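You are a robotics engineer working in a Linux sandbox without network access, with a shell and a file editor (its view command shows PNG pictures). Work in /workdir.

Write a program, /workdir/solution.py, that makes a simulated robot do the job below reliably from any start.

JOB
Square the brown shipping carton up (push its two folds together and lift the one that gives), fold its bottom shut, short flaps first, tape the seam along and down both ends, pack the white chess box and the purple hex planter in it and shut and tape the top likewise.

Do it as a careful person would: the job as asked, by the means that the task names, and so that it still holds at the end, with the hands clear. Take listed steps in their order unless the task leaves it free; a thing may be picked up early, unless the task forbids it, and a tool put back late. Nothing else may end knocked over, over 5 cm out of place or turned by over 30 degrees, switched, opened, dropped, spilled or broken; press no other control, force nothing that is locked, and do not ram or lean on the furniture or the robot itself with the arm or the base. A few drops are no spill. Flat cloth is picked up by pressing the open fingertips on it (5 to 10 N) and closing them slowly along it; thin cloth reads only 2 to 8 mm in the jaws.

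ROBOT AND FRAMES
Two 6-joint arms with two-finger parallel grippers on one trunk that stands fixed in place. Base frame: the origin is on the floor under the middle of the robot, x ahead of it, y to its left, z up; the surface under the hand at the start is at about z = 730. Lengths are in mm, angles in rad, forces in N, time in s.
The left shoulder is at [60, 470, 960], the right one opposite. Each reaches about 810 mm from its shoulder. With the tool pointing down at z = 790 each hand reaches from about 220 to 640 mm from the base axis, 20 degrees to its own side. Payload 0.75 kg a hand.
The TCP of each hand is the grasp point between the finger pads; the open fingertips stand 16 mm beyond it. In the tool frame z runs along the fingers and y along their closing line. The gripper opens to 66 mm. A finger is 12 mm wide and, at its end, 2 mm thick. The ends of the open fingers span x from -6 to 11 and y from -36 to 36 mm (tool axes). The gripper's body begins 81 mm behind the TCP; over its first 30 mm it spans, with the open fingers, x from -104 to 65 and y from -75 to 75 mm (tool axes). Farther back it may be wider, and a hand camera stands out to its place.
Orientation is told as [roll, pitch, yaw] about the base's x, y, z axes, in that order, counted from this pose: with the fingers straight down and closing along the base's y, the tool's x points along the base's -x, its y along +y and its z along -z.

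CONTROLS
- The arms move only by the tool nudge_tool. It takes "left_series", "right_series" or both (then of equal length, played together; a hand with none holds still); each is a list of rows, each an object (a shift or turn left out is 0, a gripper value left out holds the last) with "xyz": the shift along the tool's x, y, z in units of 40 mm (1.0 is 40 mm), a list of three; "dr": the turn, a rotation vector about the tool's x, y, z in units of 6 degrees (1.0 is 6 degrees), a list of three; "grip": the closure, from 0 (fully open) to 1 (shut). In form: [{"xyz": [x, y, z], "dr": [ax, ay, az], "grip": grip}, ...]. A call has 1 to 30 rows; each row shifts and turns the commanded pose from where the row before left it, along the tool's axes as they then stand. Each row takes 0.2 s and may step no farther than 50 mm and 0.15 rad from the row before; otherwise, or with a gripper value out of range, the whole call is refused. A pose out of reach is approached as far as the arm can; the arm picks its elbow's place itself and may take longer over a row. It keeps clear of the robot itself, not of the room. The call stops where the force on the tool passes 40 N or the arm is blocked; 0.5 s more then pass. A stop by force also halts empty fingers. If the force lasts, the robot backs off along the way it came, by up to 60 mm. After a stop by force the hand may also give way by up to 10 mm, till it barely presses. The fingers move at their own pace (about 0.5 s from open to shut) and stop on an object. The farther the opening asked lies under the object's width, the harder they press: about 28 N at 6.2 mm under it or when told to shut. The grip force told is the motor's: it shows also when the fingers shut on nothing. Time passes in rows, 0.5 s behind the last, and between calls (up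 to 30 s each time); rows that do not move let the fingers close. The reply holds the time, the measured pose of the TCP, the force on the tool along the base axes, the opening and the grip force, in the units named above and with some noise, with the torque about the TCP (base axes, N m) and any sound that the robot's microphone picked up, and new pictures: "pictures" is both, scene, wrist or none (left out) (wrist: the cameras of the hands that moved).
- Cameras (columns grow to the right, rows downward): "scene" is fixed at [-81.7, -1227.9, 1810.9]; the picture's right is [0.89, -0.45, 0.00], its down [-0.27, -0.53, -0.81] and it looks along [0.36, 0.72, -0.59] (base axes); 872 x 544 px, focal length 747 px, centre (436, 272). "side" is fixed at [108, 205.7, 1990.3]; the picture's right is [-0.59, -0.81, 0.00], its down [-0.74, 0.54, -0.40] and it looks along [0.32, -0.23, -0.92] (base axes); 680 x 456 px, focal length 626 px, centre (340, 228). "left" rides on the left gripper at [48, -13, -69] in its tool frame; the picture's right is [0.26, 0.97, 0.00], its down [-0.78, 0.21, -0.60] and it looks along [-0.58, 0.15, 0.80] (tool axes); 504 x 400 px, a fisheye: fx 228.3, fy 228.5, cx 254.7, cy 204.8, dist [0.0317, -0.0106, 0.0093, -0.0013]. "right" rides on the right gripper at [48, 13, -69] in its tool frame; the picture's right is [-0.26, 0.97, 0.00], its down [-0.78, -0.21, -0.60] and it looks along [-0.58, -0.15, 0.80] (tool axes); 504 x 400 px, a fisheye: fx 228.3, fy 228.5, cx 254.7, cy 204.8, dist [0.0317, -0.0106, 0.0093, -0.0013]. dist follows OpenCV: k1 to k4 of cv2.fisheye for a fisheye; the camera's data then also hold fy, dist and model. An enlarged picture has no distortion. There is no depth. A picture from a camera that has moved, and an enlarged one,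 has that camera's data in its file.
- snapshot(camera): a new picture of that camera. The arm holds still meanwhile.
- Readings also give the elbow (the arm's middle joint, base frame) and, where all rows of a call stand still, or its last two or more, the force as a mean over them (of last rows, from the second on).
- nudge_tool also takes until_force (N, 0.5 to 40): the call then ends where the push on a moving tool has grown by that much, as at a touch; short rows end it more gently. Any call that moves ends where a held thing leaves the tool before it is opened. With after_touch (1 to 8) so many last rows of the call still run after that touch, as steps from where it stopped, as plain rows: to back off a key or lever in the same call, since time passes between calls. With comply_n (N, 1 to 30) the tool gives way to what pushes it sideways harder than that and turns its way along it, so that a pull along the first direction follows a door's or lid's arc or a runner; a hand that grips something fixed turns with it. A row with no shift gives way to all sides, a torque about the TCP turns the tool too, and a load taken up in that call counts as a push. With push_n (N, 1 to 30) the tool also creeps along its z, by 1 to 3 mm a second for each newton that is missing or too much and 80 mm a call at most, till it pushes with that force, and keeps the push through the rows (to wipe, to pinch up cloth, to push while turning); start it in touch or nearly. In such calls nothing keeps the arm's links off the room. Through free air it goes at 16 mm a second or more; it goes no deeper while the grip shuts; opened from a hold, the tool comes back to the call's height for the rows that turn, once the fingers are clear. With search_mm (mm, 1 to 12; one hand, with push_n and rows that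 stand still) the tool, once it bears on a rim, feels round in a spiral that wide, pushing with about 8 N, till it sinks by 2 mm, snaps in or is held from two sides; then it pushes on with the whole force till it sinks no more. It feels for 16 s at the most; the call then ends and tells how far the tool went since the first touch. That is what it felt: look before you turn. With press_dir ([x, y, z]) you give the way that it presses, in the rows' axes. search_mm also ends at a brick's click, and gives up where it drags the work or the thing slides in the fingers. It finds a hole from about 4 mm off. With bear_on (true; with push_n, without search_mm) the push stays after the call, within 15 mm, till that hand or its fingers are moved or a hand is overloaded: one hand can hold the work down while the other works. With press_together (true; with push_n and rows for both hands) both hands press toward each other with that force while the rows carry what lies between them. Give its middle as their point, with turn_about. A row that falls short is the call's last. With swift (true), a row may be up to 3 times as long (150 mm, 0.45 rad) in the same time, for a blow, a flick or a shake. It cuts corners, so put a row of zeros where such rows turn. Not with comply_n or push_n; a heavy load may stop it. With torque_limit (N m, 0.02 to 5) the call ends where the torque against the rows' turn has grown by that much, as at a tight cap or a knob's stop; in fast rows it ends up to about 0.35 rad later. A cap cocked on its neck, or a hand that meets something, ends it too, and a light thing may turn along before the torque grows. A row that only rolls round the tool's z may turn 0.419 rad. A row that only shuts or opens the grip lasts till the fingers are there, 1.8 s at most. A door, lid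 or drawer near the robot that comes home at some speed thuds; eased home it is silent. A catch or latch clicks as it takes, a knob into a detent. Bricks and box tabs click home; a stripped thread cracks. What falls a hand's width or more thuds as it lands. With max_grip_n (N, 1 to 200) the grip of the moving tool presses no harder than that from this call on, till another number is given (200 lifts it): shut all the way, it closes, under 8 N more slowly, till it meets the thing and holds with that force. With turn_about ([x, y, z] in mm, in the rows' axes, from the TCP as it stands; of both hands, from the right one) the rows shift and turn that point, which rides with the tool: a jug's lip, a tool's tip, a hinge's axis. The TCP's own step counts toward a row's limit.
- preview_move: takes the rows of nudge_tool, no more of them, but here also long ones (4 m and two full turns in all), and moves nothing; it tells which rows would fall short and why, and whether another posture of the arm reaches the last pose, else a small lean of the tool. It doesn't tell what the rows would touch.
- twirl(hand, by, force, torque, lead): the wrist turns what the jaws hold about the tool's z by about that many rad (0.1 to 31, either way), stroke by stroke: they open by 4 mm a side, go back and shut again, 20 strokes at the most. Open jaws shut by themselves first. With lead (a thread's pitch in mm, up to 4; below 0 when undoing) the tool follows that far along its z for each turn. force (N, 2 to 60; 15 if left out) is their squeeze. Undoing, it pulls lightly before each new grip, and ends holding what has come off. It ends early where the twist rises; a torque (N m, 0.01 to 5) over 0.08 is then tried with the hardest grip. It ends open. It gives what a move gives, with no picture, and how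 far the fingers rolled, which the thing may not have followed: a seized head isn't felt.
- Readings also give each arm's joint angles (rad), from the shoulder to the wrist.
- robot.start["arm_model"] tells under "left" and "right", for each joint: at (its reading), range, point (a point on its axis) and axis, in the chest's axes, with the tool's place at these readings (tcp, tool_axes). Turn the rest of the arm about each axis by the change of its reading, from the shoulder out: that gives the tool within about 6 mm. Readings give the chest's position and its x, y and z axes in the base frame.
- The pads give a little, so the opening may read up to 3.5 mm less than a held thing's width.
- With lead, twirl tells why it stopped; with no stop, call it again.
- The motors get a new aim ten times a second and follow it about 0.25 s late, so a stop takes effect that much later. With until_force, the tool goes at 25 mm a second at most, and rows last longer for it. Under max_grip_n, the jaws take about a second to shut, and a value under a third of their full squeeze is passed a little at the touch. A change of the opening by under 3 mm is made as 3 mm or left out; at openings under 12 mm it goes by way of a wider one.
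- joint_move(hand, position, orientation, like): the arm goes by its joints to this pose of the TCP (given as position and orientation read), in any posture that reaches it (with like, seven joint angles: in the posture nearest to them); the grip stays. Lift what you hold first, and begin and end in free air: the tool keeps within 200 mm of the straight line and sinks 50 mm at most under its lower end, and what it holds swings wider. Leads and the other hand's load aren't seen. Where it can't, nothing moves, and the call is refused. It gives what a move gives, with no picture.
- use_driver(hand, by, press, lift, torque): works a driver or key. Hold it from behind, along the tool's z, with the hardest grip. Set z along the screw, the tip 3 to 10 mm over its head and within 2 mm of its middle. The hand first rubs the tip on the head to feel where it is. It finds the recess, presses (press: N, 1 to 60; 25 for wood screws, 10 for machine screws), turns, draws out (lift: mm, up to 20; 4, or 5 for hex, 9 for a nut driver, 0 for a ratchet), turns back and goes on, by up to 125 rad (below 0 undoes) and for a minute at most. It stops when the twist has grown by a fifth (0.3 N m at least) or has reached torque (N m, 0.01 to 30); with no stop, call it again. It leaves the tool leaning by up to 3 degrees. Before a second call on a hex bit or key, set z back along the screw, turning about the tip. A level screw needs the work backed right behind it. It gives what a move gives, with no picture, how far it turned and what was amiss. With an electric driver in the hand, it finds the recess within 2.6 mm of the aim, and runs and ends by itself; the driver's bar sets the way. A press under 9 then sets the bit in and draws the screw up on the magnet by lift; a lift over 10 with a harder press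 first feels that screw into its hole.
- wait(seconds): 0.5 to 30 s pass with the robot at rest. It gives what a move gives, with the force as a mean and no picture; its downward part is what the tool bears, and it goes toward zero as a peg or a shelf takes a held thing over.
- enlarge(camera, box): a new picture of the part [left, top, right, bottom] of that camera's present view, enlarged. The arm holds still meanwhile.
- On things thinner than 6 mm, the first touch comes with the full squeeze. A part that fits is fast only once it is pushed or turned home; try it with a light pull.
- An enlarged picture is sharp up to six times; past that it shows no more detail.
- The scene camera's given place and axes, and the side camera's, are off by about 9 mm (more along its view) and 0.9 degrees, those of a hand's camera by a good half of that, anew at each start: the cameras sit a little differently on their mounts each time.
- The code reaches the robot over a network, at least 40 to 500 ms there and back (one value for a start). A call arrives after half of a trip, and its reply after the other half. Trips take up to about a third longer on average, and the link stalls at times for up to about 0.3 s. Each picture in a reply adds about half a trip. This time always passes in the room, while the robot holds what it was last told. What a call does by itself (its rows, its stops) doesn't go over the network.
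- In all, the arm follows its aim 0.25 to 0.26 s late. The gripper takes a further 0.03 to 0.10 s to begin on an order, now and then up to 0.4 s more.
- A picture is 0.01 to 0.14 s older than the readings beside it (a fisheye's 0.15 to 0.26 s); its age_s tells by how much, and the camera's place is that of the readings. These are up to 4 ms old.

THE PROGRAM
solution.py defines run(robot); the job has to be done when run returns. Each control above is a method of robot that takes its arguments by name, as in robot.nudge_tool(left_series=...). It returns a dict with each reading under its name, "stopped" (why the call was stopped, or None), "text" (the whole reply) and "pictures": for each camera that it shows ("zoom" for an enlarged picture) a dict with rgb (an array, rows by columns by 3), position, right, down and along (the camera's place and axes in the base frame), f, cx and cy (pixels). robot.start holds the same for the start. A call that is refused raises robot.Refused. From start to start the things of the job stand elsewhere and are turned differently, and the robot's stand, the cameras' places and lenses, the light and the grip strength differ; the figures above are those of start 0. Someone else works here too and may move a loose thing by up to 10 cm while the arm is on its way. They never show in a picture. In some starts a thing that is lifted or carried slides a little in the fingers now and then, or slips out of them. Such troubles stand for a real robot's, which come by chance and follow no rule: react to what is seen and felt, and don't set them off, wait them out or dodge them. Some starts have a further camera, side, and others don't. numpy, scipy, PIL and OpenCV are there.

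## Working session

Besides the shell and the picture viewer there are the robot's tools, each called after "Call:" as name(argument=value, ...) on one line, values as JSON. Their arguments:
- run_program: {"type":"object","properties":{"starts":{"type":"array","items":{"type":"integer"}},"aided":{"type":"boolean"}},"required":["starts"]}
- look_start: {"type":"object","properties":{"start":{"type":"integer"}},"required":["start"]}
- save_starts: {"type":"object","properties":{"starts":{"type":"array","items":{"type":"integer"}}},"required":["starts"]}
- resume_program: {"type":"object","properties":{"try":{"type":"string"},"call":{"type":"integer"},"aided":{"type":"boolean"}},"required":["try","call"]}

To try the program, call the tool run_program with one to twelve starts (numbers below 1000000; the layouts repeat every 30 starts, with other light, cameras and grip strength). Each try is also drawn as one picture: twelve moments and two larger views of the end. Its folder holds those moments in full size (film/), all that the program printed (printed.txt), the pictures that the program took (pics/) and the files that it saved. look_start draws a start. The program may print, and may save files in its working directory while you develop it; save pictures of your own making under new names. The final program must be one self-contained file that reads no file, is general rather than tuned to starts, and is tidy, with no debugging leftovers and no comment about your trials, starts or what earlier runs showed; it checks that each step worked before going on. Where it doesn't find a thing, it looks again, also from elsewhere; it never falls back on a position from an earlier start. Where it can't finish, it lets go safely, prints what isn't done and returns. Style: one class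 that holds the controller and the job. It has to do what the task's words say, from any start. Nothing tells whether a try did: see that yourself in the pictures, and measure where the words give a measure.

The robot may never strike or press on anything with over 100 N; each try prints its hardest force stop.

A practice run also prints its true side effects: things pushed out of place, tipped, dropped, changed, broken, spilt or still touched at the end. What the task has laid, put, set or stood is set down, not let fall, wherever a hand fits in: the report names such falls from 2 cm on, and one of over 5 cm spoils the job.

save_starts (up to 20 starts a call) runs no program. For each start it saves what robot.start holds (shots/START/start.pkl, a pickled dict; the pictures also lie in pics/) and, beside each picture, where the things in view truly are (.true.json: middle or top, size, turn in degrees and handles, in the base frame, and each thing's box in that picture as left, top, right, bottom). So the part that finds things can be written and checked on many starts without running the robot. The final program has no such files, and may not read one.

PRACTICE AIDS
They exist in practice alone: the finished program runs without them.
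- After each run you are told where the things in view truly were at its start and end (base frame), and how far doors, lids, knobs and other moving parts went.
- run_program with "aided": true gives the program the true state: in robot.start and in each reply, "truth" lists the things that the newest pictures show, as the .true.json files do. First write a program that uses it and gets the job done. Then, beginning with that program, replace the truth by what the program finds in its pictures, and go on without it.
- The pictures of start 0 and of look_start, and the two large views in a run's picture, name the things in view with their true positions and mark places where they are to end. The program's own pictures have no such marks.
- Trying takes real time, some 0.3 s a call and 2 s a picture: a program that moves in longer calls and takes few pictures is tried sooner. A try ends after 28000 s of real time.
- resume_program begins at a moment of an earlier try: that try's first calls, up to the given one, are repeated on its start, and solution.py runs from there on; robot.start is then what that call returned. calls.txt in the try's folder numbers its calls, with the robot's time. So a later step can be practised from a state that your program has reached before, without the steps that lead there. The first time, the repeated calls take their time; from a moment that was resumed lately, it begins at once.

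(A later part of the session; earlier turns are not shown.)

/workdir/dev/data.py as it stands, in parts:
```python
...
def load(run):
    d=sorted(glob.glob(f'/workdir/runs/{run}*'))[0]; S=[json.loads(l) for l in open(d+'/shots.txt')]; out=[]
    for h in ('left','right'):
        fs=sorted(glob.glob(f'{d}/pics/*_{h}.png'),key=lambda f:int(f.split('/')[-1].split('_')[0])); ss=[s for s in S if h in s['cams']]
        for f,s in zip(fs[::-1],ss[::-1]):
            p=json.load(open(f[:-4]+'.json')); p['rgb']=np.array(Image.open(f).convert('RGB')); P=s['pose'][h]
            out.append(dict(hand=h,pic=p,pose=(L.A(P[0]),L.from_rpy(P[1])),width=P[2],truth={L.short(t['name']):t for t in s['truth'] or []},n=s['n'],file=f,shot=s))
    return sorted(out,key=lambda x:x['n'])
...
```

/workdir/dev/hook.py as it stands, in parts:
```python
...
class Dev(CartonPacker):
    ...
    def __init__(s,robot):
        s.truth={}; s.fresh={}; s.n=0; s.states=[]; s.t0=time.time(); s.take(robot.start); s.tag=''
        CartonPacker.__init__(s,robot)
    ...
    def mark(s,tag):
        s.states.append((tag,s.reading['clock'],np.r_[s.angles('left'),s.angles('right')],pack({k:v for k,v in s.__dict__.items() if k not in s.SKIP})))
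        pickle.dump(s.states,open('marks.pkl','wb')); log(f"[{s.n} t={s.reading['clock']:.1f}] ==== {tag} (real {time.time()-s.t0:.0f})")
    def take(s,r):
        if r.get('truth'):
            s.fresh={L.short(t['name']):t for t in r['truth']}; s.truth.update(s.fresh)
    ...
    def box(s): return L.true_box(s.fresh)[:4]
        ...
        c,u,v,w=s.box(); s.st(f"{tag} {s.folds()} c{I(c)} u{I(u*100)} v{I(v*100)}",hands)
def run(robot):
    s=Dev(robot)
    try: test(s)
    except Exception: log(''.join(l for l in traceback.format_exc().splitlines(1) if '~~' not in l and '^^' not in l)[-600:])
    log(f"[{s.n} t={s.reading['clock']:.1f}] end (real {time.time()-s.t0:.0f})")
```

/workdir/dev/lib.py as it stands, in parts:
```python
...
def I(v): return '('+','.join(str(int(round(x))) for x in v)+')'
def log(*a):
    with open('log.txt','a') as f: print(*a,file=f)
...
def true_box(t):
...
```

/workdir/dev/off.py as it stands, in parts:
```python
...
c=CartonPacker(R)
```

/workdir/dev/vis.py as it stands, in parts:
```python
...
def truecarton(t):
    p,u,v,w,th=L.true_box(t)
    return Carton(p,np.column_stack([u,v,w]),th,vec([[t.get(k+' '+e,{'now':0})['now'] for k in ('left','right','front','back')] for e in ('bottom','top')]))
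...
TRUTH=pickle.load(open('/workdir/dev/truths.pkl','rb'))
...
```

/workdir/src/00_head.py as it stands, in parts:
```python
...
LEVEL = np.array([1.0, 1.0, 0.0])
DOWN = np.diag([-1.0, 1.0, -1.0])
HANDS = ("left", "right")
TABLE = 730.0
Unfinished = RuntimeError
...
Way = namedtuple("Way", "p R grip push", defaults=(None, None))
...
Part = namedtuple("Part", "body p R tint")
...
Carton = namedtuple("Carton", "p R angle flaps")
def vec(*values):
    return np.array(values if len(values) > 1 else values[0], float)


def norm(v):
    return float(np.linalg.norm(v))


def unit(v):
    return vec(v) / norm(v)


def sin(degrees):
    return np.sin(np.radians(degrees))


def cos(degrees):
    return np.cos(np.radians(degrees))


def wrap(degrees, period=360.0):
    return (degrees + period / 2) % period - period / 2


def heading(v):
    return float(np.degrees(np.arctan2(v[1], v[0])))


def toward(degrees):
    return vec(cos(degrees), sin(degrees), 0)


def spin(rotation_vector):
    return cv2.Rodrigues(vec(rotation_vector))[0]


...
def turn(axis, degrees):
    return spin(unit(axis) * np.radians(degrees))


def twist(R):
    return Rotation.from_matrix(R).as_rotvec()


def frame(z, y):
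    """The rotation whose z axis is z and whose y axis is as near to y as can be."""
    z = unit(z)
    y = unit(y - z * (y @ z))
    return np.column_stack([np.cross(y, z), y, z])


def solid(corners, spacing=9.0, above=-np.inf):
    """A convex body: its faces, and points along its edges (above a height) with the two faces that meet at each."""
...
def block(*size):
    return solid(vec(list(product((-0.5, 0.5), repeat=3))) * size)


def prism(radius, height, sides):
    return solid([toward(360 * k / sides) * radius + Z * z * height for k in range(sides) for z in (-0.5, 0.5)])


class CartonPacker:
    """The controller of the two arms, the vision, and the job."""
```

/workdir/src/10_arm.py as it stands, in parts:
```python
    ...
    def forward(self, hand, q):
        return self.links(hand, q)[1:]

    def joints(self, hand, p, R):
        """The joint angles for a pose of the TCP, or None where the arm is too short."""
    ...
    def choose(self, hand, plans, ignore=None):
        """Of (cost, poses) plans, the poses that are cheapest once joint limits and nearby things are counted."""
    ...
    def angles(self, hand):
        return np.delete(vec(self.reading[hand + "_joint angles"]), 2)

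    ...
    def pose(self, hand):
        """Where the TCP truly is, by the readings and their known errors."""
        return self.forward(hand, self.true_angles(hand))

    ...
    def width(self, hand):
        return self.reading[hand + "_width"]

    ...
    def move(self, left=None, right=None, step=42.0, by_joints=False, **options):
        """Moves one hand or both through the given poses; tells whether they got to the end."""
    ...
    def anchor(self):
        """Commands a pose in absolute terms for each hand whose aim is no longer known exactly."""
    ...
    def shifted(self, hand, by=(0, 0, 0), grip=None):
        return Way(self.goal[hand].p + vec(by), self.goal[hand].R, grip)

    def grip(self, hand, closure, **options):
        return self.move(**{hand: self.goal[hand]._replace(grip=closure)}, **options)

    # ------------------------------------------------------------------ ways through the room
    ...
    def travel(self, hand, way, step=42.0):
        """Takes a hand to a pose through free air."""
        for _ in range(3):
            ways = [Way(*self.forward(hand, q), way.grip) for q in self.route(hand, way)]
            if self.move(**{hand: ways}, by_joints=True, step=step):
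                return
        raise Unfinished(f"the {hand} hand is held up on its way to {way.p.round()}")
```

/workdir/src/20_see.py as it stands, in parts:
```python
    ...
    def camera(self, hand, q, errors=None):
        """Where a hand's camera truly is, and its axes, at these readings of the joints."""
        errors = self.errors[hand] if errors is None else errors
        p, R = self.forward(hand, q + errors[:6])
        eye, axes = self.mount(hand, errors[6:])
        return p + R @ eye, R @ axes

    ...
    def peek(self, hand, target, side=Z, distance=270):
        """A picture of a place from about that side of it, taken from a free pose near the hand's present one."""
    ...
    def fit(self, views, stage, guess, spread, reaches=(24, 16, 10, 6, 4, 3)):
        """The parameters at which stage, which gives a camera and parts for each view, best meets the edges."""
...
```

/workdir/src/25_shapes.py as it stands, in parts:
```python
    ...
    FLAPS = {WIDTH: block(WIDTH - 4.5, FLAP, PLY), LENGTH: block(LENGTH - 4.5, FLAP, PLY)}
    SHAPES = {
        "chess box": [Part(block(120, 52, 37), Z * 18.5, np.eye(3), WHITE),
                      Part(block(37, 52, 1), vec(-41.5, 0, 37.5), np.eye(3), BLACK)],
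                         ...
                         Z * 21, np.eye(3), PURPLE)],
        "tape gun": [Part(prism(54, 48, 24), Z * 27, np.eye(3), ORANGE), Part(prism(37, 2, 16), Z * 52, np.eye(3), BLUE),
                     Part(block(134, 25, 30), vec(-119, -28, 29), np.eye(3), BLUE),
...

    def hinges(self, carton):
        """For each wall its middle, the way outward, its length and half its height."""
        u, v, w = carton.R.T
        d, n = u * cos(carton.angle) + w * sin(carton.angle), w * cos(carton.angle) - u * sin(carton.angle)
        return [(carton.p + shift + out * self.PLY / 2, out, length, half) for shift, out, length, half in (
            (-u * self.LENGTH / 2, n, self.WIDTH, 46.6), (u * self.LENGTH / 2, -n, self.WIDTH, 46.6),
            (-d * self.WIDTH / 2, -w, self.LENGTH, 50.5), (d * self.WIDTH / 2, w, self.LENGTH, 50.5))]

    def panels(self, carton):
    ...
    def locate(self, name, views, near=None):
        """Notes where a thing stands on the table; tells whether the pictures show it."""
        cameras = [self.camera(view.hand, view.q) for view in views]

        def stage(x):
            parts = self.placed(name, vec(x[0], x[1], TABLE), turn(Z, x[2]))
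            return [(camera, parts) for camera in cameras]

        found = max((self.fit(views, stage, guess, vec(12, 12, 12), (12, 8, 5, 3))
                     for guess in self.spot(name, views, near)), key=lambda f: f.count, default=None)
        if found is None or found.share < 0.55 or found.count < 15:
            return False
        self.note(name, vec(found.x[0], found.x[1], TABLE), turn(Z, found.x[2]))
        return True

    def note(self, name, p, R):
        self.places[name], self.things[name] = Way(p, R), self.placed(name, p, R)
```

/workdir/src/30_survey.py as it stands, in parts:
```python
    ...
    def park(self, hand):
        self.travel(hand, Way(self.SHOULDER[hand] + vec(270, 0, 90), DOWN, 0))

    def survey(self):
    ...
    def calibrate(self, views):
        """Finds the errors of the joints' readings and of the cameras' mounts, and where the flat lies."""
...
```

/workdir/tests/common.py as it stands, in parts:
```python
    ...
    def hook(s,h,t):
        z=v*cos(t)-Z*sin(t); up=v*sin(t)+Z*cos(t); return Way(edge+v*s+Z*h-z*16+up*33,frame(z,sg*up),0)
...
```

```bash
cd /workdir; python3 - <<'E'
s=open('src/25_shapes.py').read()
a=s.index('    SHAPES = {'); b=s.index('    def hinges')
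s=s[:a]+'''    ROLLER, ROLLER_RADIUS = vec(104.5, -57.5, 29), 13.0
    SHAPES = {
        "chess box": [Part(block(120.5, 52.5, 37), Z * 18.5, np.eye(3), WHITE),
                      Part(block(35, 51, 1), vec(-42.5, 0, 37.5), np.eye(3), BLACK)],
        "planter": [Part(solid([toward(60 * k) * r + Z * z for k in range(6) for r, z in ((20, -21), (26.5, 21))], 6.0),
                         Z * 21, np.eye(3), PURPLE)],
        "tape gun": [Part(prism(53.7, 52, 24), Z * 29, np.eye(3), ORANGE), Part(prism(32.7, 2, 16), Z * 56, np.eye(3), BLUE),
                     Part(block(132, 22.5, 28), vec(-123, -25.6, 28.5), np.eye(3), BLUE),
                     Part(prism(13.5, 53, 8), ROLLER, np.eye(3), BLACK)]}

'''+s[b:]
s=s.replace('''        self.note(name, vec(found.x[0], found.x[1], TABLE), turn(Z, found.x[2]))
        return True
''','''        x, y, yaw = found.x
        if name == "planter" and name in self.places:
            yaw -= 60 * round((yaw - heading(self.places[name].R[:, 0])) / 60)
        self.note(name, vec(x, y, TABLE), turn(Z, yaw))
        return True
''')
s+='''
    def find(self, name, hand):
        """Looks for a thing where it was last seen, then from other sides, then all over the table."""
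        views = []
        if name in self.places:
            last = self.places[name].p * LEVEL + Z * (TABLE + 20)
            home = unit((self.SHOULDER[hand] - last) * LEVEL)
            for bearing, distance in ((0, 230), (-70, 300), (70, 300)):
                views.append(self.peek(hand, last, Z + 0.4 * turn(Z, bearing) @ home, distance))
                if self.locate(name, views, last):
                    return
        if not self.locate(name, self.survey()):
            raise Unfinished(f"the {name} isn't to be seen")

    def rested(self, carton, height=0.0):
        """The carton let down on the table."""
        lowest = min(part.p[2] - np.abs(part.R[2]) @ part.body.half for part in self.panels(carton))
        return carton._replace(p=carton.p + Z * (TABLE + height - lowest))

    def note_carton(self, carton):
        self.carton, self.things["carton"] = carton, self.panels(carton)

    def fit_carton(self, views, guess, angle=0.01, flaps=0.01, reaches=(24, 16, 10, 6, 4, 3)):
        """The carton as the views show it; angle and flaps tell how far these may differ from the guess."""
        cameras = [self.camera(view.hand, view.q) for view in views]

        def made(x):
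            return self.rested(Carton(guess.p + x[:3], turn(Z, x[3]) @ guess.R, guess.angle + x[4],
                                      guess.flaps + x[5:].reshape(2, 4)), x[2])

        def stage(x):
            parts = self.panels(made(x))
            return [(camera, parts) for camera in cameras]

        spread = np.concatenate([(25, 25, 1, 10, angle), np.broadcast_to(flaps, (2, 4)).ravel()])
        found = self.fit(views, stage, np.zeros(13), spread, reaches)
        found.carton = made(found.x)
        return found
'''
open('src/25_shapes.py','w').write(s)

s=open('src/30_survey.py').read()
s+='''
    def take_stock(self):
        """Looks the table over, calibrates the arms and finds the things."""
        self.anchor()
        self.things = {"back of the table": [Part(block(300, 540, 280), vec(785, -215, TABLE + 140), np.eye(3), None)],
                       "unseen things": [Part(block(900, 1800, 60), vec(450, 0, TABLE + 30), np.eye(3), None)]}
        for _ in range(3):
            views = self.survey()
            flat, found = self.calibrate(views)
            if found.share > 0.8 and found.shares.min() > 0.55:
                break
        else:
            raise Unfinished("the pictures of the flat carton don't agree")
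        self.note_carton(flat)
        for name in self.SHAPES:
            if not self.locate(name, views):
                self.find(name, "left")
        del self.things["unseen things"]
'''
open('src/30_survey.py','w').write(s)

s=open('src/10_arm.py').read()
s=s.replace('''    def grip(self, hand, closure, **options):
        return self.move(**{hand: self.goal[hand]._replace(grip=closure)}, **options)
''','''    def grip(self, hand, closure, force=200):
        return self.move(**{hand: self.goal[hand]._replace(grip=closure)}, max_grip_n=force)

    def settle(self, hand, tolerance=2.0, axes=np.eye(3)):
        """Corrects the aim of a hand that is free along these axes till it is where it was sent."""
        for _ in range(3):
            lag = self.lag(hand) @ axes.T @ axes
            if norm(lag) < tolerance:
                return
            self.trim[hand] = np.clip(self.trim[hand] + lag, -15, 15)
            self.move(**{hand: self.goal[hand]})

    def at_tip(self, point, R, grip=None, push=None):
        """The pose that puts the middle of the fingertips at a point."""
        return Way(point - R @ self.FINGERTIP, R, grip, push)
''')
s=s.replace('''        for _ in range(3):
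            ways = [Way(''','''        self.trim[hand] = np.zeros(3)
        for _ in range(3):
            ways = [Way(''')
open('src/10_arm.py','w').write(s)
E
cat > src/40_carry.py <<'E'

    # ------------------------------------------------------------------ taking and carrying

    # The opening at which the fingers hold each thing, and how hard they may press it.
    HOLDS = {"chess box": (51, 18), "planter": (44, 12), "tape gun": (22, 200)}

    @staticmethod
    def holding(place, grip):
        """The hand's pose for a thing in this place; grip is that pose in the thing's axes."""
        return Way(place.p + place.R @ grip.p, place.R @ grip.R)

    def holds(self, hand, name):
        return abs(self.width(hand) - self.HOLDS[name][0]) < 8

    def take(self, name, hand, grips, ahead):
        """Grasps a thing by the (cost, grip) that best suits it and the places that ahead lists for it."""
        for _ in range(6):
            place = self.places[name]
            plans = []
            for cost, grip in grips:
                way = self.holding(place, grip)
                plans += [(cost + more, [Way(way.p - way.R[:, 2] * 55, way.R, 0), way]
                           + [self.holding(later, grip) for later in places]) for more, places in ahead(place)]
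            above, way, *later = self.choose(hand, plans, (name, "table", "carton"))
            grip = Way((way.p - place.p) @ place.R, place.R.T @ way.R)
            self.travel(hand, above)
            if not self.locate(name, [self.look(hand)], place.p):
                self.find(name, hand)
                continue
            now = self.holding(self.places[name], grip)
            if norm(now.p - way.p) > 15 or norm(twist(now.R.T @ way.R)) > 0.15:
                continue
            self.move(**{hand: Way(now.p - now.R[:, 2] * 36, now.R)})
            self.settle(hand)
            if self.move(**{hand: now}, step=12):
                self.grip(hand, 1, self.HOLDS[name][1])
                if self.holds(hand, name):
                    self.bear(name, hand, grip)
                    return grip, later
            self.let_go(hand)
            self.find(name, hand)
        raise Unfinished(f"the {name} can't be grasped")

    def bear(self, name, hand, grip):
        """Notes that a thing now rides with a hand."""
        self.things.pop(name, None)
        balls = []
        for part in self.SHAPES[name]:
            half = part.body.half
            radius, count = np.sort(half)[1] + 3, int(np.ceil(half.max() / np.sort(half)[1]))
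            along = part.R[:, half.argmax()] * max(half.max() - radius * 0.7, 0)
            balls += [(*((part.p + along * share - grip.p) @ grip.R), radius)
                      for share in (np.linspace(-1, 1, count) if count > 1 else [0])]
        self.held[hand] = vec(balls)

    def let_go(self, hand, back=55):
        self.grip(hand, 0)
        self.held[hand], self.load[hand], self.point[hand] = np.zeros((0, 4)), None, self.FINGERTIP
        self.move(**{hand: self.shifted(hand, -self.goal[hand].R[:, 2] * back)}, step=20)

    def clear_table(self):
        """Moves the two things that are to be packed to either side of the room that the hands need."""
        names = sorted(("chess box", "planter"), key=lambda name: self.places[name].p[0])
        spots = dict(zip(names, (vec(290, 195, TABLE), vec(510, 195, TABLE))))
        if norm(self.places[names[1]].p - spots[names[0]]) < norm(self.places[names[0]].p - spots[names[1]]):
            names.reverse()
        for name, other in (names, names[::-1]):
            for _ in range(5):
                place = self.places[name]
                if norm(place.p - spots[name]) < 25 and (name == "planter" or abs(place.R[0, 0]) < 0.3):
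                    break
                self.shift(name, spots[name], self.places[other].p)
            else:
                raise Unfinished(f"the {name} can't be moved aside")

    def shift(self, name, spot, obstacle):
        """Carries a thing to a spot close above the table, and as far as that as the arm allows."""
        yaws, offsets = ((0, 180), (0, -30, 30)) if name == "chess box" else (range(0, 360, 60), (0,))
        grips = [(abs(tilt) + 3 * abs(lean) + abs(offset) / 2,
                  Way(vec(offset, 0, 29), turn(Z, yaw) @ turn(Y, tilt) @ turn(X, lean) @ DOWN))
                 for yaw in yaws for offset in offsets for tilt in (0, -12, 12, -24, 24, -36, 36) for lean in (0, -12, 12)]

        def ahead(place):
            across = wrap(90 - heading(place.R[:, 0]), 180)
            turns = (across, across - 180 * np.sign(across)) if name == "chess box" else (0, -40, 40)
            nearer = place.p + 70 * unit((self.SHOULDER["left"] - place.p) * LEVEL)
            for cost, end, by in [(abs(by) / 10, spot, by) for by in turns] + [(300, nearer, 0)]:
                line = place.p + (end - place.p) * np.linspace(0, 1, 7)[:, None]
                lift = Z * (48 if np.linalg.norm(line[1:] - obstacle, axis=1).min() < 95 else 16)
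                yield cost, [*(Way(p + lift, turn(Z, by * k / 6) @ place.R) for k, p in enumerate(line)),
                             Way(end + Z, turn(Z, by) @ place.R)]

        grip, ways = self.take(name, "left", grips, ahead)
        if self.move(left=ways[:-1], step=25):
            self.move(left=ways[-1], step=10)
        p, R = self.pose("left")
        self.note(name, (p - R @ grip.R.T @ grip.p) * LEVEL + Z * TABLE, turn(Z, heading(R @ grip.R[0])))
        self.let_go("left")
        if not self.locate(name, [self.look("left")], self.places[name].p):
            self.find(name, "left")
E
cat > src/50_flat.py <<'E'

    # ------------------------------------------------------------------ from flat to standing

    FLAT_PLACE, FLAT_HEADING = vec(412, -165, 0), -90.0

    def see_flat(self):
        views = []
        for side in (vec(-0.2, -0.3, 1), vec(-0.5, 0.2, 1), vec(0.2, -0.6, 1)):
            views.append(self.peek("right", self.carton.p, side, 320))
            found = self.fit_carton(views, self.carton)
            for place in self.spot("carton", views)[:int(found.share < 0.8)]:
                place[2] -= 180 * round((place[2] - heading(self.carton.R[:, 0])) / 180)
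                found = self.fit_carton(views, self.flat(*place))
            if found.share > 0.8 and found.count > 50:
                return self.note_carton(found.carton)
        raise Unfinished("the flat carton isn't to be seen")

    def pressing(self, hand, points):
        """The poses in which shut fingers, leaning no more than they must, pass through these points."""
        out = unit((np.mean(points, 0) - self.SHOULDER[hand]) * LEVEL)
        frames = [(tilt, frame(out * sin(tilt) - Z * cos(tilt), np.cross(Z, out))) for tilt in (12, 20, 28, 36, 44)]
        return self.choose(hand, [(tilt, [self.at_tip(p, R, 1) for p in points]) for tilt, R in frames])

    def slide_flat(self, spots, to, by):
        """Presses on the flat at spots (by hand, from its middle), and so moves it and turns it."""
        middle = self.carton.p * LEVEL + Z * (TABLE + 10)
        ways = {h: self.pressing(h, [middle + (to - middle) * LEVEL * share + turn(Z, by * share) @ spot
                                     for share in np.linspace(0, 1, 5)]) for h, spot in spots.items()}
        for h, (first, *_) in ways.items():
            self.travel(h, first._replace(p=first.p + Z * 35))
        self.move(**{h: w[0]._replace(p=w[0].p - Z * 6, push=-Z * 8) for h, w in ways.items()}, step=14)
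        sunk = {h: Z * np.clip(self.lag(h)[2] * -1 - 6, -6, 6) for h in ways}
        self.move(**{h: [way._replace(p=way.p + sunk[h], push=-Z * 9) for way in w] for h, w in ways.items()}, step=16)
        self.move(**{h: [self.shifted(h, Z * z) for z in (0, 2, 5, 10, 45)] for h in ways})
        self.note_carton(self.flat(*to[:2], heading(self.carton.R[:, 0]) + by))

    def arrange_flat(self):
        """Lays the flat between the hands, its bottom flaps toward the robot."""
        for _ in range(14):
            by, off = wrap(self.FLAT_HEADING - heading(self.carton.R[:, 0])), (self.carton.p - self.FLAT_PLACE) * LEVEL
            if abs(by) < 5 and abs(off[0]) < 15 and abs(off[1]) < 30:
                return
            if abs(by) < 5 or norm(off - Y * 40) > 70:
                self.slide_flat({"right": np.zeros(3)}, self.FLAT_PLACE + Y * 40 * (abs(by) >= 5), 0)
            else:
                stroke = by / np.ceil(abs(by) / 55)
                line = toward(90 - stroke / 2)
                self.slide_flat({"left": line * 100, "right": line * -80}, self.FLAT_PLACE + Y * 40 * (stroke != by), stroke)
                self.travel("left", Way(vec(400, 150, 920), DOWN))
            self.see_flat()
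        raise Unfinished("the flat carton can't be laid straight")
E
python3 - <<'E'
s=open('/workdir/dev/hook.py').read()
s=s.replace('''def run(robot):''','''    FULL={'chess box':'white chess box','planter':'purple hex planter','tape gun':'blue tape gun'}
    off=np.zeros(3)
    def locate(s,name,views,near=None):
        ok=CartonPacker.locate(s,name,views,near); t=s.truth.get(s.FULL[name]); out=f'  locate {name[:5]} {ok}'
        if ok and t:
            P=s.places[name]; p=vec(t['centre'])+(turn(Z,t['yaw'])@vec(35.5,8.5,0) if name=='tape gun' else 0)
            out+=f" at{I(P.p[:2])} err{I((P.p-p-s.off)[:2])} {wrap(heading(P.R[:,0])-t['yaw']+30*(name=='planter'),60 if name=='planter' else 180):.0f}"
        log(out); return ok
    def fit_carton(s,views,guess,*a,**k):
        f=CartonPacker.fit_carton(s,views,guess,*a,**k); K=f.carton; out=f"  carton {f.share:.2f}/{f.count} at{I(K.p)} az{heading(K.R[:,0]):.0f} w{K.angle:.0f} {I(K.flaps[0])}{I(K.flaps[1])}"
        if s.fresh:
            p,u,v,w=s.box(); out+=f" err{I(K.p-p-s.off)} {wrap(heading(K.R[:,0])-heading(u)):.1f} true {s.folds()}"+(f" tilt{np.degrees(np.arccos(np.abs(vec(u[2],v[2],w[2])).max())):.0f}" if np.abs(vec(u[2],v[2],w[2])).max()<.999 else '')
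        log(out); return f
    def take_stock(s):
        CartonPacker.take_stock(s); s.off=(s.carton.p-L.true_box(s.truth)[0])*LEVEL; log('offset',s.off)
START=int(__import__('re').findall(r'start(\\d+)',os.getcwd()+' start0')[0])
def run(robot):''')
s=s.replace("def take(s,r):","def absorb(s,r):").replace("s.take(r","s.absorb(r")
open('/workdir/dev/hook.py','w').write(s)
E
cat > tests/t.py <<'E'
def test(c):
    log(os.getcwd())
    c.take_stock(); c.mark('surveyed')
    c.clear_table(); c.mark('cleared')
    c.travel("left", Way(vec(400, 150, 920), DOWN)); c.see_flat()
    c.arrange_flat(); c.mark('arranged')
E
tools/build tests/t.py; cat > dev/sim.py <<'E'
"""kinematic stand-in with ideal vision, to check plans offline: exec after dev/vis.py"""
class Fake:
    class Refused(Exception): pass
    def __init__(s):
        s.start=dict(R.start); s.t=0; s.P={h:c.forward(h,np.delete(vec(s.start[h+'_joint angles']),2)) for h in HANDS}; s.w={h:66 for h in HANDS}; s.stop={h:0 for h in HANDS}
    def reply(s):
        r={'clock':s.t,'stopped':None,'text':'','pictures':{}}
        for h,(p,R) in s.P.items(): r.update({h+'_width':max(s.w[h],s.stop[h]),h+'_joint angles':np.insert(c.joints(h,p,R),2,0)})
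        return r
    def nudge_tool(s,left_series=None,right_series=None,**k):
        for h,L in (('left',left_series),('right',right_series)):
            for row in L or []:
                p,R=s.P[h]; s.P[h]=(p+R@vec(row['xyz'])*40,R@spin(np.radians(vec(row['dr'])*6)))
                if 'grip' in row: s.w[h]=66*(1-row['grip'])
        s.t+=.9+.2*len(left_series or right_series); return s.reply()
    def wait(s,**k): s.t+=1; return s.reply()
    joint_move=wait
class Sim(CartonPacker):
    FRICTION=np.zeros(6); UNBORNE=np.zeros(6)
    def look(s,hand): s.robot.t+=1.5
    def locate(s,name,views,near=None): return True
    def holds(s,hand,name): return True
    def fit_carton(s,views,guess,*a,**k): return SimpleNamespace(share=1,count=200,carton=s.rested(guess),doubt=np.zeros(13))
    def spot(s,*a): return []
def sim(start):
    s=Sim(Fake()); t=TRUTH[start]; K=truecarton(t); s.note_carton(s.flat(*K.p[:2],heading(K.R[:,0])))
    s.things["back of the table"]=[Part(block(300, 540, 280), vec(785, -215, TABLE + 140), np.eye(3), None)]
    for nm,full in (('chess box','white chess box'),('planter','purple hex planter')): s.note(nm,vec(*t[full]['centre'][:2],TABLE),turn(Z,t[full]['yaw']+30*(nm=='planter')))
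    s.park('left'); s.park('right'); return s
E
cat > /tmp/a.py <<'E'
exec(open('dev/vis.py').read()); exec(open('dev/sim.py').read())
import time,traceback
for st in range(30):
    s=sim(st); t0=time.time()
    try: s.clear_table(); t1=s.robot.t; s.travel("left", Way(vec(400, 150, 920), DOWN)); s.arrange_flat(); print(st,round(t1),round(s.robot.t),round(time.time()-t0),end='; ')
    except Exception as e: print(st,'FAIL',traceback.format_exc()[-330:])
E
python3 /tmp/a.py
```

```text
1086 solution.py
0 40 61 1; 1 40 76 2; 2 39 60 1; 3 43 80 4; 4 42 115 4; 5 43 61 2; 6 42 77 2; 7 FAIL  way, *later = self.choose(hand, plans, (name, "table", "carton"))
                         ~~~~~~~~~~~^^^^^^^^^^^^^^^^^^^^^^^^^^^^^^^^^^^^^^^^
  File "/workdir/solution.py", line 202, in choose
    raise Unfinished(f"the {hand} hand has no posture for the next move")
RuntimeError: the left hand has no posture for the next move

8 FAIL  way, *later = self.choose(hand, plans, (name, "table", "carton"))
                         ~~~~~~~~~~~^^^^^^^^^^^^^^^^^^^^^^^^^^^^^^^^^^^^^^^^
  File "/workdir/solution.py", line 202, in choose
    raise Unfinished(f"the {hand} hand has no posture for the next move")
RuntimeError: the left hand has no posture for the next move

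9 42 79 2; 10 43 81 2; 11 41 80 3; 12 39 76 2; 13 38 73 2; 14 41 60 1; 15 37 54 1; 16 41 61 2; 17 41 77 2; 18 39 76 2; 19 42 100 3; 20 41 62 1; 21 43 80 2; 22 39 78 2; 23 39 58 1; 24 45 121 5; 25 40 76 2; 26 40 76 2; 27 39 57 2; 28 39 78 2; 29 40 61 1; 
```

```bash
cd /workdir; python3 - <<'E'
s=open('src/40_carry.py').read()
s=s.replace('''Way(vec(offset, 0, 29), turn''','''Way(vec(offset, 0, 29 + abs(lean) / 3), turn''').replace('''for tilt in (0, -12, 12, -24, 24, -36, 36) for lean in (0, -12, 12)]''','''for tilt in range(-48, 49, 12) for lean in range(-20, 21, 10)]''')
open('src/40_carry.py','w').write(s)
E
tools/build tests/t.py; sed -i 's/in range(30)/in (3,7,8,11,14)/' /tmp/a.py; python3 /tmp/a.py
```

```text
1086 solution.py
3 43 80 4; 7 44 62 2; 8 FAIL  way, *later = self.choose(hand, plans, (name, "table", "carton"))
                         ~~~~~~~~~~~^^^^^^^^^^^^^^^^^^^^^^^^^^^^^^^^^^^^^^^^
  File "/workdir/solution.py", line 202, in choose
    raise Unfinished(f"the {hand} hand has no posture for the next move")
RuntimeError: the left hand has no posture for the next move

11 41 80 3; 14 41 60 2; 
```

Call:
run_program(starts=[4,7,8,14,19], aided=true)

```text
start 4: the program ran to its end; ended at 190 s after 110 calls; force stops 1, the hardest at 43 N; side effects: none; picture: runs/067_start4/film.png
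truly, at the start (base frame, mm): white chess box middle [476.0, 177.0, 749.0], turned -9.0 degrees; brown shipping carton inside top [467.0, -183.0, 803.0], turned 153.0 degrees; purple hex planter middle [361.0, 39.0, 751.0], turned 28.0 degrees; brown shipping carton left top flap middle [440.0, -312.0, 738.0], turned to 0.0 degrees (shut 90.0, open 0.0); brown shipping carton front top flap middle [407.0, -300.0, 732.0], turned to 0.0 degrees (shut 90.0, open 0.0); brown shipping carton left wall middle [478.0, -239.0, 738.0], turned to 2.0 degrees (shut 90.0, open 0.0); brown shipping carton back bottom flap middle [362.0, -82.0, 741.0], turned to 0.0 degrees (shut 90.0, open 0.0); brown shipping carton left bottom flap middle [516.0, -166.0, 738.0], turned to 0.0 degrees (shut 90.0, open 0.0); brown shipping carton back top flap middle [283.0, -235.0, 741.0], turned to 0.0 degrees (shut 90.0, open 0.0); blue tape gun middle [580.0, -558.0, 759.0], turned -1.0 degrees; brown shipping carton front bottom flap middle [487.0, -146.0, 732.0], turned to 0.0 degrees (shut 90.0, open 0.0); brown shipping carton back wall middle [323.0, -159.0, 741.0], turned to 178.0 degrees (shut 90.0, open 0.0); brown shipping carton right top flap middle [254.0, -216.0, 734.0], turned to -0.0 degrees (shut 90.0, open 0.0); carton leaflet middle [816.0, -263.0, 863.0], turned -91.0 degrees
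truly, at the end (base frame, mm): white chess box middle [516.0, 192.0, 749.0], turned -91.0 degrees; brown shipping carton inside top [364.0, -83.0, 803.0], turned -93.0 degrees; purple hex planter middle [291.0, 196.0, 751.0], turned 29.0 degrees; brown shipping carton back wall middle [402.0, -226.0, 741.0], turned to 178.0 degrees (shut 90.0, open 0.0); brown shipping carton right wall middle [400.0, -261.0, 734.0], turned to 2.0 degrees (shut 90.0, open 0.0); brown shipping carton back bottom flap middle [315.0, -221.0, 740.0], turned to 0.4 degrees (shut 90.0, open 0.0); brown shipping carton right bottom flap middle [317.0, -256.0, 734.0], turned to 0.0 degrees (shut 90.0, open 0.0); brown shipping carton back top flap middle [488.0, -230.0, 740.0], turned to 0.4 degrees (shut 90.0, open 0.0); brown shipping carton right top flap middle [482.0, -265.0, 734.0], turned to 0.0 degrees (shut 90.0, open 0.0); brown shipping carton left wall middle [411.0, -51.0, 738.0], turned to 2.0 degrees (shut 90.0, open 0.0); brown shipping carton left bottom flap middle [329.0, -46.0, 738.0], turned to 0.4 degrees (shut 90.0, open 0.0); brown shipping carton front bottom flap middle [323.0, -81.0, 732.0], turned to 0.0 degrees (shut 90.0, open 0.0); brown shipping carton left top flap middle [493.0, -55.0, 738.0], turned to -0.0 degrees (shut 90.0, open 0.0); brown shipping carton front top flap middle [495.0, -90.0, 732.0], turned to 0.1 degrees (shut 90.0, open 0.0); blue tape gun middle [580.0, -558.0, 759.0], turned -1.0 degrees
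truly, parts that move: brown shipping carton left top flap turns from 90 (shut) to 0 (open) degrees: 0 at the start, 0 to 0 on the way, -0 at the end; brown shipping carton front top flap turns from 90 (shut) to 0 (open) degrees: 0 at the start, 0 to 0.1 on the way, 0.1 at the end; brown shipping carton left wall turns from 90 (shut) to 0 (open) degrees: 2 at the start, 2 to 2 on the way, 2 at the end; brown shipping carton back bottom flap turns from 90 (shut) to 0 (open) degrees: 0 at the start, 0 to 0.6 on the way, 0.4 at the end; brown shipping carton left bottom flap turns from 90 (shut) to 0 (open) degrees: 0 at the start, 0 to 0.5 on the way, 0.4 at the end; brown shipping carton back top flap turns from 90 (shut) to 0 (open) degrees: 0 at the start, 0 to 0.6 on the way, 0.4 at the end; brown shipping carton front bottom flap turns from 90 (shut) to 0 (open) degrees: 0 at the start, 0 to 0.1 on the way, 0 at the end; brown shipping carton back wall turns from 90 (shut) to 0 (open) degrees: 178 at the start, 178 to 178 on the way, 178 at the end

start 7: the program ran to its end; ended at 129 s after 61 calls; force stops 0; side effects: none; picture: runs/067_start7/film.png
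truly, at the start (base frame, mm): brown shipping carton middle [487.0, -220.0, 732.0], turned -91.0 degrees; white chess box middle [558.0, 61.0, 749.0], turned 53.0 degrees; brown shipping carton inside top [443.0, -219.0, 803.0], turned -91.0 degrees; purple hex planter middle [562.0, 281.0, 751.0], turned 47.0 degrees; brown shipping carton back bottom flap middle [399.0, -358.0, 741.0], turned to 0.0 degrees (shut 90.0, open 0.0); brown shipping carton back wall middle [485.0, -360.0, 741.0], turned to 178.0 degrees (shut 90.0, open 0.0); brown shipping carton right bottom flap middle [402.0, -393.0, 734.0], turned to -0.0 degrees (shut 90.0, open 0.0); brown shipping carton right wall middle [484.0, -395.0, 734.0], turned to 2.0 degrees (shut 90.0, open 0.0); brown shipping carton front bottom flap middle [401.0, -218.0, 732.0], turned to 0.0 degrees (shut 90.0, open 0.0); brown shipping carton left bottom flap middle [406.0, -183.0, 738.0], turned to 0.0 degrees (shut 90.0, open 0.0); brown shipping carton left wall middle [488.0, -185.0, 738.0], turned to 2.0 degrees (shut 90.0, open 0.0); brown shipping carton back top flap middle [571.0, -361.0, 741.0], turned to 0.0 degrees (shut 90.0, open 0.0); brown shipping carton right top flap middle [567.0, -396.0, 734.0], turned to -0.0 degrees (shut 90.0, open 0.0); brown shipping carton front top flap middle [574.0, -221.0, 732.0], turned to 0.0 degrees (shut 90.0, open 0.0); brown shipping carton left top flap middle [570.0, -186.0, 738.0], turned to 0.0 degrees (shut 90.0, open 0.0)
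truly, at the end (base frame, mm): brown shipping carton middle [487.0, -220.0, 732.0], turned -91.0 degrees; white chess box middle [585.0, 41.0, 749.0], turned 53.0 degrees; brown shipping carton inside top [443.0, -219.0, 803.0], turned -91.0 degrees; purple hex planter middle [562.0, 281.0, 751.0], turned 47.0 degrees; brown shipping carton right bottom flap middle [402.0, -393.0, 734.0], turned to -0.0 degrees (shut 90.0, open 0.0); brown shipping carton back bottom flap middle [399.0, -358.0, 741.0], turned to 0.0 degrees (shut 90.0, open 0.0); brown shipping carton left wall middle [488.0, -185.0, 738.0], turned to 2.0 degrees (shut 90.0, open 0.0); brown shipping carton left top flap middle [570.0, -186.0, 738.0], turned to 0.0 degrees (shut 90.0, open 0.0); brown shipping carton right wall middle [484.0, -395.0, 734.0], turned to 2.0 degrees (shut 90.0, open 0.0); brown shipping carton left bottom flap middle [406.0, -183.0, 738.0], turned to 0.0 degrees (shut 90.0, open 0.0); brown shipping carton back wall middle [485.0, -360.0, 741.0], turned to 178.0 degrees (shut 90.0, open 0.0); brown shipping carton front top flap middle [574.0, -221.0, 732.0], turned to 0.0 degrees (shut 90.0, open 0.0); brown shipping carton front bottom flap middle [401.0, -218.0, 732.0], turned to 0.0 degrees (shut 90.0, open 0.0); brown shipping carton right top flap middle [567.0, -396.0, 734.0], turned to -0.0 degrees (shut 90.0, open 0.0); brown shipping carton back top flap middle [571.0, -361.0, 741.0], turned to 0.0 degrees (shut 90.0, open 0.0)
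truly, parts that move: brown shipping carton back bottom flap turns from 90 (shut) to 0 (open) degrees: 0 at the start, 0 to 0 on the way, 0 at the end; brown shipping carton back wall turns from 90 (shut) to 0 (open) degrees: 178 at the start, 178 to 178 on the way, 178 at the end; brown shipping carton right bottom flap turns from 90 (shut) to 0 (open) degrees: -0 at the start, -0 to -0 on the way, -0 at the end; brown shipping carton right wall turns from 90 (shut) to 0 (open) degrees: 2 at the start, 2 to 2 on the way, 2 at the end; brown shipping carton front bottom flap turns from 90 (shut) to 0 (open) degrees: 0 at the start, 0 to 0 on the way, 0 at the end; brown shipping carton left bottom flap turns from 90 (shut) to 0 (open) degrees: 0 at the start, 0 to 0 on the way, 0 at the end; brown shipping carton left wall turns from 90 (shut) to 0 (open) degrees: 2 at the start, 2 to 2 on the way, 2 at the end; brown shipping carton back top flap turns from 90 (shut) to 0 (open) degrees: 0 at the start, 0 to 0 on the way, 0 at the end

start 8: the program ran to its end; ended at 114 s after 59 calls; force stops 0; side effects: none; picture: runs/067_start8/film.png
truly, at the start (base frame, mm): brown shipping carton middle [437.0, -293.0, 732.0], turned -95.0 degrees; white chess box middle [447.0, 60.0, 749.0], turned 110.0 degrees; brown shipping carton inside top [392.0, -289.0, 803.0], turned -95.0 degrees; purple hex planter middle [542.0, -79.0, 751.0], turned 146.0 degrees; brown shipping carton back bottom flap middle [339.0, -425.0, 741.0], turned to 0.0 degrees (shut 90.0, open 0.0); brown shipping carton back wall middle [425.0, -432.0, 741.0], turned to 178.0 degrees (shut 90.0, open 0.0); brown shipping carton front bottom flap middle [351.0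, -285.0, 732.0], turned to 0.0 degrees (shut 90.0, open 0.0); brown shipping carton back top flap middle [511.0, -439.0, 741.0], turned to 0.0 degrees (shut 90.0, open 0.0); brown shipping carton left bottom flap middle [357.0, -251.0, 738.0], turned to 0.0 degrees (shut 90.0, open 0.0); brown shipping carton left wall middle [440.0, -258.0, 738.0], turned to 2.0 degrees (shut 90.0, open 0.0); brown shipping carton front top flap middle [523.0, -300.0, 732.0], turned to 0.0 degrees (shut 90.0, open 0.0); brown shipping carton left top flap middle [522.0, -264.0, 738.0], turned to 0.0 degrees (shut 90.0, open 0.0)
truly, at the end (base frame, mm): brown shipping carton middle [437.0, -293.0, 732.0], turned -95.0 degrees; white chess box middle [297.0, 192.0, 749.0], turned 90.0 degrees; brown shipping carton inside top [392.0, -289.0, 803.0], turned -95.0 degrees; purple hex planter middle [542.0, -79.0, 751.0], turned 146.0 degrees; brown shipping carton back bottom flap middle [339.0, -425.0, 741.0], turned to 0.0 degrees (shut 90.0, open 0.0); brown shipping carton back wall middle [425.0, -432.0, 741.0], turned to 178.0 degrees (shut 90.0, open 0.0); brown shipping carton back top flap middle [511.0, -439.0, 741.0], turned to 0.0 degrees (shut 90.0, open 0.0); brown shipping carton front bottom flap middle [351.0, -285.0, 732.0], turned to 0.0 degrees (shut 90.0, open 0.0); brown shipping carton left bottom flap middle [357.0, -251.0, 738.0], turned to 0.0 degrees (shut 90.0, open 0.0); brown shipping carton left wall middle [440.0, -258.0, 738.0], turned to 2.0 degrees (shut 90.0, open 0.0); brown shipping carton front top flap middle [523.0, -300.0, 732.0], turned to 0.0 degrees (shut 90.0, open 0.0); brown shipping carton left top flap middle [522.0, -264.0, 738.0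], turned to 0.0 degrees (shut 90.0, open 0.0)
truly, parts that move: brown shipping carton back bottom flap turns from 90 (shut) to 0 (open) degrees: 0 at the start, 0 to 0 on the way, 0 at the end; brown shipping carton back wall turns from 90 (shut) to 0 (open) degrees: 178 at the start, 178 to 178 on the way, 178 at the end; brown shipping carton front bottom flap turns from 90 (shut) to 0 (open) degrees: 0 at the start, 0 to 0 on the way, 0 at the end; brown shipping carton back top flap turns from 90 (shut) to 0 (open) degrees: 0 at the start, 0 to 0 on the way, 0 at the end; brown shipping carton left bottom flap turns from 90 (shut) to 0 (open) degrees: 0 at the start, 0 to 0 on the way, 0 at the end; brown shipping carton left wall turns from 90 (shut) to 0 (open) degrees: 2 at the start, 2 to 2 on the way, 2 at the end; brown shipping carton front top flap turns from 90 (shut) to 0 (open) degrees: 0 at the start, 0 to 0 on the way, 0 at the end; brown shipping carton left top flap turns from 90 (shut) to 0 (open) degrees: 0 at the start, 0 to 0 on the way, 0 at the end

start 14: the program ran to its end; ended at 164 s after 91 calls; force stops 1, the hardest at 44 N; side effects: none; picture: runs/067_start14/film.png
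truly, at the start (base frame, mm): brown shipping carton middle [601.0, -283.0, 732.0], turned -90.0 degrees; white chess box middle [531.0, -28.0, 749.0], turned -66.0 degrees; brown shipping carton inside top [556.0, -283.0, 803.0], turned -90.0 degrees; purple hex planter middle [538.0, 100.0, 751.0], turned -91.0 degrees; brown shipping carton back bottom flap middle [516.0, -423.0, 741.0], turned to 0.0 degrees (shut 90.0, open 0.0); brown shipping carton front bottom flap middle [514.0, -283.0, 732.0], turned to 0.0 degrees (shut 90.0, open 0.0); brown shipping carton back wall middle [602.0, -423.0, 741.0], turned to 178.0 degrees (shut 90.0, open 0.0); brown shipping carton left bottom flap middle [518.0, -248.0, 738.0], turned to 0.0 degrees (shut 90.0, open 0.0); brown shipping carton left wall middle [600.0, -248.0, 738.0], turned to 2.0 degrees (shut 90.0, open 0.0); brown shipping carton back top flap middle [688.0, -422.0, 741.0], turned to 0.0 degrees (shut 90.0, open 0.0); brown shipping carton front top flap middle [687.0, -282.0, 732.0], turned to 0.0 degrees (shut 90.0, open 0.0); brown shipping carton left top flap middle [683.0, -247.0, 738.0], turned to 0.0 degrees (shut 90.0, open 0.0)
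truly, at the end (base frame, mm): brown shipping carton middle [423.0, -96.0, 732.0], turned -88.0 degrees; white chess box middle [299.0, 199.0, 749.0], turned -90.0 degrees; brown shipping carton inside top [379.0, -98.0, 803.0], turned -88.0 degrees; purple hex planter middle [520.0, 196.0, 751.0], turned -96.0 degrees; brown shipping carton back bottom flap middle [343.0, -240.0, 741.0], turned to 0.0 degrees (shut 90.0, open 0.0); brown shipping carton back wall middle [429.0, -236.0, 741.0], turned to 178.0 degrees (shut 90.0, open 0.0); brown shipping carton back top flap middle [515.0, -233.0, 741.0], turned to 0.0 degrees (shut 90.0, open 0.0); brown shipping carton front bottom flap middle [337.0, -100.0, 732.0], turned to 0.1 degrees (shut 90.0, open 0.0); brown shipping carton left wall middle [422.0, -61.0, 738.0], turned to 2.0 degrees (shut 90.0, open 0.0); brown shipping carton left bottom flap middle [339.0, -65.0, 738.0], turned to 0.0 degrees (shut 90.0, open 0.0); brown shipping carton left top flap middle [504.0, -58.0, 738.0], turned to 0.0 degrees (shut 90.0, open 0.0); brown shipping carton front top flap middle [509.0, -93.0, 732.0], turned to 0.0 degrees (shut 90.0, open 0.0)
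truly, parts that move: brown shipping carton back bottom flap turns from 90 (shut) to 0 (open) degrees: 0 at the start, 0 to 0 on the way, 0 at the end; brown shipping carton front bottom flap turns from 90 (shut) to 0 (open) degrees: 0 at the start, 0 to 0.1 on the way, 0.1 at the end; brown shipping carton back wall turns from 90 (shut) to 0 (open) degrees: 178 at the start, 178 to 178 on the way, 178 at the end; brown shipping carton left bottom flap turns from 90 (shut) to 0 (open) degrees: 0 at the start, 0 to 0 on the way, 0 at the end; brown shipping carton left wall turns from 90 (shut) to 0 (open) degrees: 2 at the start, 2 to 2 on the way, 2 at the end; brown shipping carton back top flap turns from 90 (shut) to 0 (open) degrees: 0 at the start, 0 to 0 on the way, 0 at the end; brown shipping carton front top flap turns from 90 (shut) to 0 (open) degrees: 0 at the start, 0 to 0 on the way, 0 at the end; brown shipping carton left top flap turns from 90 (shut) to 0 (open) degrees: 0 at the start, 0 to 0 on the way, 0 at the end

start 19: the program ran to its end; ended at 207 s after 119 calls; force stops 0; side effects: none; picture: runs/067_start19/film.png
truly, at the start (base frame, mm): brown shipping carton middle [385.0, -188.0, 732.0], turned 0.0 degrees; white chess box middle [486.0, 56.0, 749.0], turned 53.0 degrees; brown shipping carton inside top [385.0, -232.0, 803.0], turned 0.0 degrees; purple hex planter middle [463.0, 232.0, 751.0], turned -137.0 degrees; brown shipping carton left bottom flap middle [350.0, -270.0, 738.0], turned to 0.0 degrees (shut 90.0, open 0.0); brown shipping carton front bottom flap middle [385.0, -274.0, 732.0], turned to 0.0 degrees (shut 90.0, open 0.0); brown shipping carton left wall middle [350.0, -188.0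, 738.0], turned to 2.0 degrees (shut 90.0, open 0.0); brown shipping carton back bottom flap middle [525.0, -274.0, 741.0], turned to 0.0 degrees (shut 90.0, open 0.0); brown shipping carton back wall middle [525.0, -188.0, 741.0], turned to 178.0 degrees (shut 90.0, open 0.0); brown shipping carton left top flap middle [349.0, -106.0, 738.0], turned to 0.0 degrees (shut 90.0, open 0.0); brown shipping carton front top flap middle [385.0, -102.0, 732.0], turned to 0.0 degrees (shut 90.0, open 0.0); brown shipping carton back top flap middle [524.0, -101.0, 741.0], turned to 0.0 degrees (shut 90.0, open 0.0); blue tape gun middle [610.0, -497.0, 759.0], turned 0.0 degrees; carton leaflet middle [781.0, -201.0, 863.0], turned -87.0 degrees
truly, at the end (base frame, mm): white chess box middle [516.0, 197.0, 749.0], turned 90.0 degrees; brown shipping carton inside top [375.0, -95.0, 803.0], turned -87.0 degrees; purple hex planter middle [293.0, 198.0, 751.0], turned -132.0 degrees; brown shipping carton back wall middle [427.0, -233.0, 741.0], turned to 178.0 degrees (shut 90.0, open 0.0); brown shipping carton back bottom flap middle [341.0, -237.0, 740.0], turned to 0.5 degrees (shut 90.0, open 0.0); brown shipping carton right wall middle [429.0, -268.0, 734.0], turned to 2.0 degrees (shut 90.0, open 0.0); brown shipping carton right bottom flap middle [346.0, -272.0, 734.0], turned to -0.0 degrees (shut 90.0, open 0.0); brown shipping carton back top flap middle [513.0, -228.0, 741.0], turned to 0.0 degrees (shut 90.0, open 0.0); brown shipping carton right top flap middle [511.0, -264.0, 734.0], turned to -0.0 degrees (shut 90.0, open 0.0); brown shipping carton left wall middle [418.0, -58.0, 738.0], turned to 2.0 degrees (shut 90.0, open 0.0); brown shipping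 carton front bottom flap middle [333.0, -98.0, 732.0], turned to 0.1 degrees (shut 90.0, open 0.0); brown shipping carton left bottom flap middle [335.0, -62.0, 738.0], turned to 0.0 degrees (shut 90.0, open 0.0); brown shipping carton left top flap middle [500.0, -54.0, 738.0], turned to 0.3 degrees (shut 90.0, open 0.0); brown shipping carton front top flap middle [506.0, -89.0, 732.0], turned to 0.1 degrees (shut 90.0, open 0.0); blue tape gun middle [610.0, -497.0, 759.0], turned 0.0 degrees; carton leaflet middle [781.0, -201.0, 863.0], turned -87.0 degrees
truly, parts that move: brown shipping carton left bottom flap turns from 90 (shut) to 0 (open) degrees: 0 at the start, 0 to 0 on the way, 0 at the end; brown shipping carton front bottom flap turns from 90 (shut) to 0 (open) degrees: 0 at the start, 0 to 0.1 on the way, 0.1 at the end; brown shipping carton left wall turns from 90 (shut) to 0 (open) degrees: 2 at the start, 2 to 2 on the way, 2 at the end; brown shipping carton back bottom flap turns from 90 (shut) to 0 (open) degrees: 0 at the start, 0 to 0.6 on the way, 0.5 at the end; brown shipping carton back wall turns from 90 (shut) to 0 (open) degrees: 178 at the start, 178 to 178 on the way, 178 at the end; brown shipping carton left top flap turns from 90 (shut) to 0 (open) degrees: 0 at the start, 0 to 0.5 on the way, 0.3 at the end; brown shipping carton front top flap turns from 90 (shut) to 0 (open) degrees: 0 at the start, 0 to 0.1 on the way, 0.1 at the end; brown shipping carton back top flap turns from 90 (shut) to 0 (open) degrees: 0 at the start, 0 to 0 on the way, 0 at the end
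```

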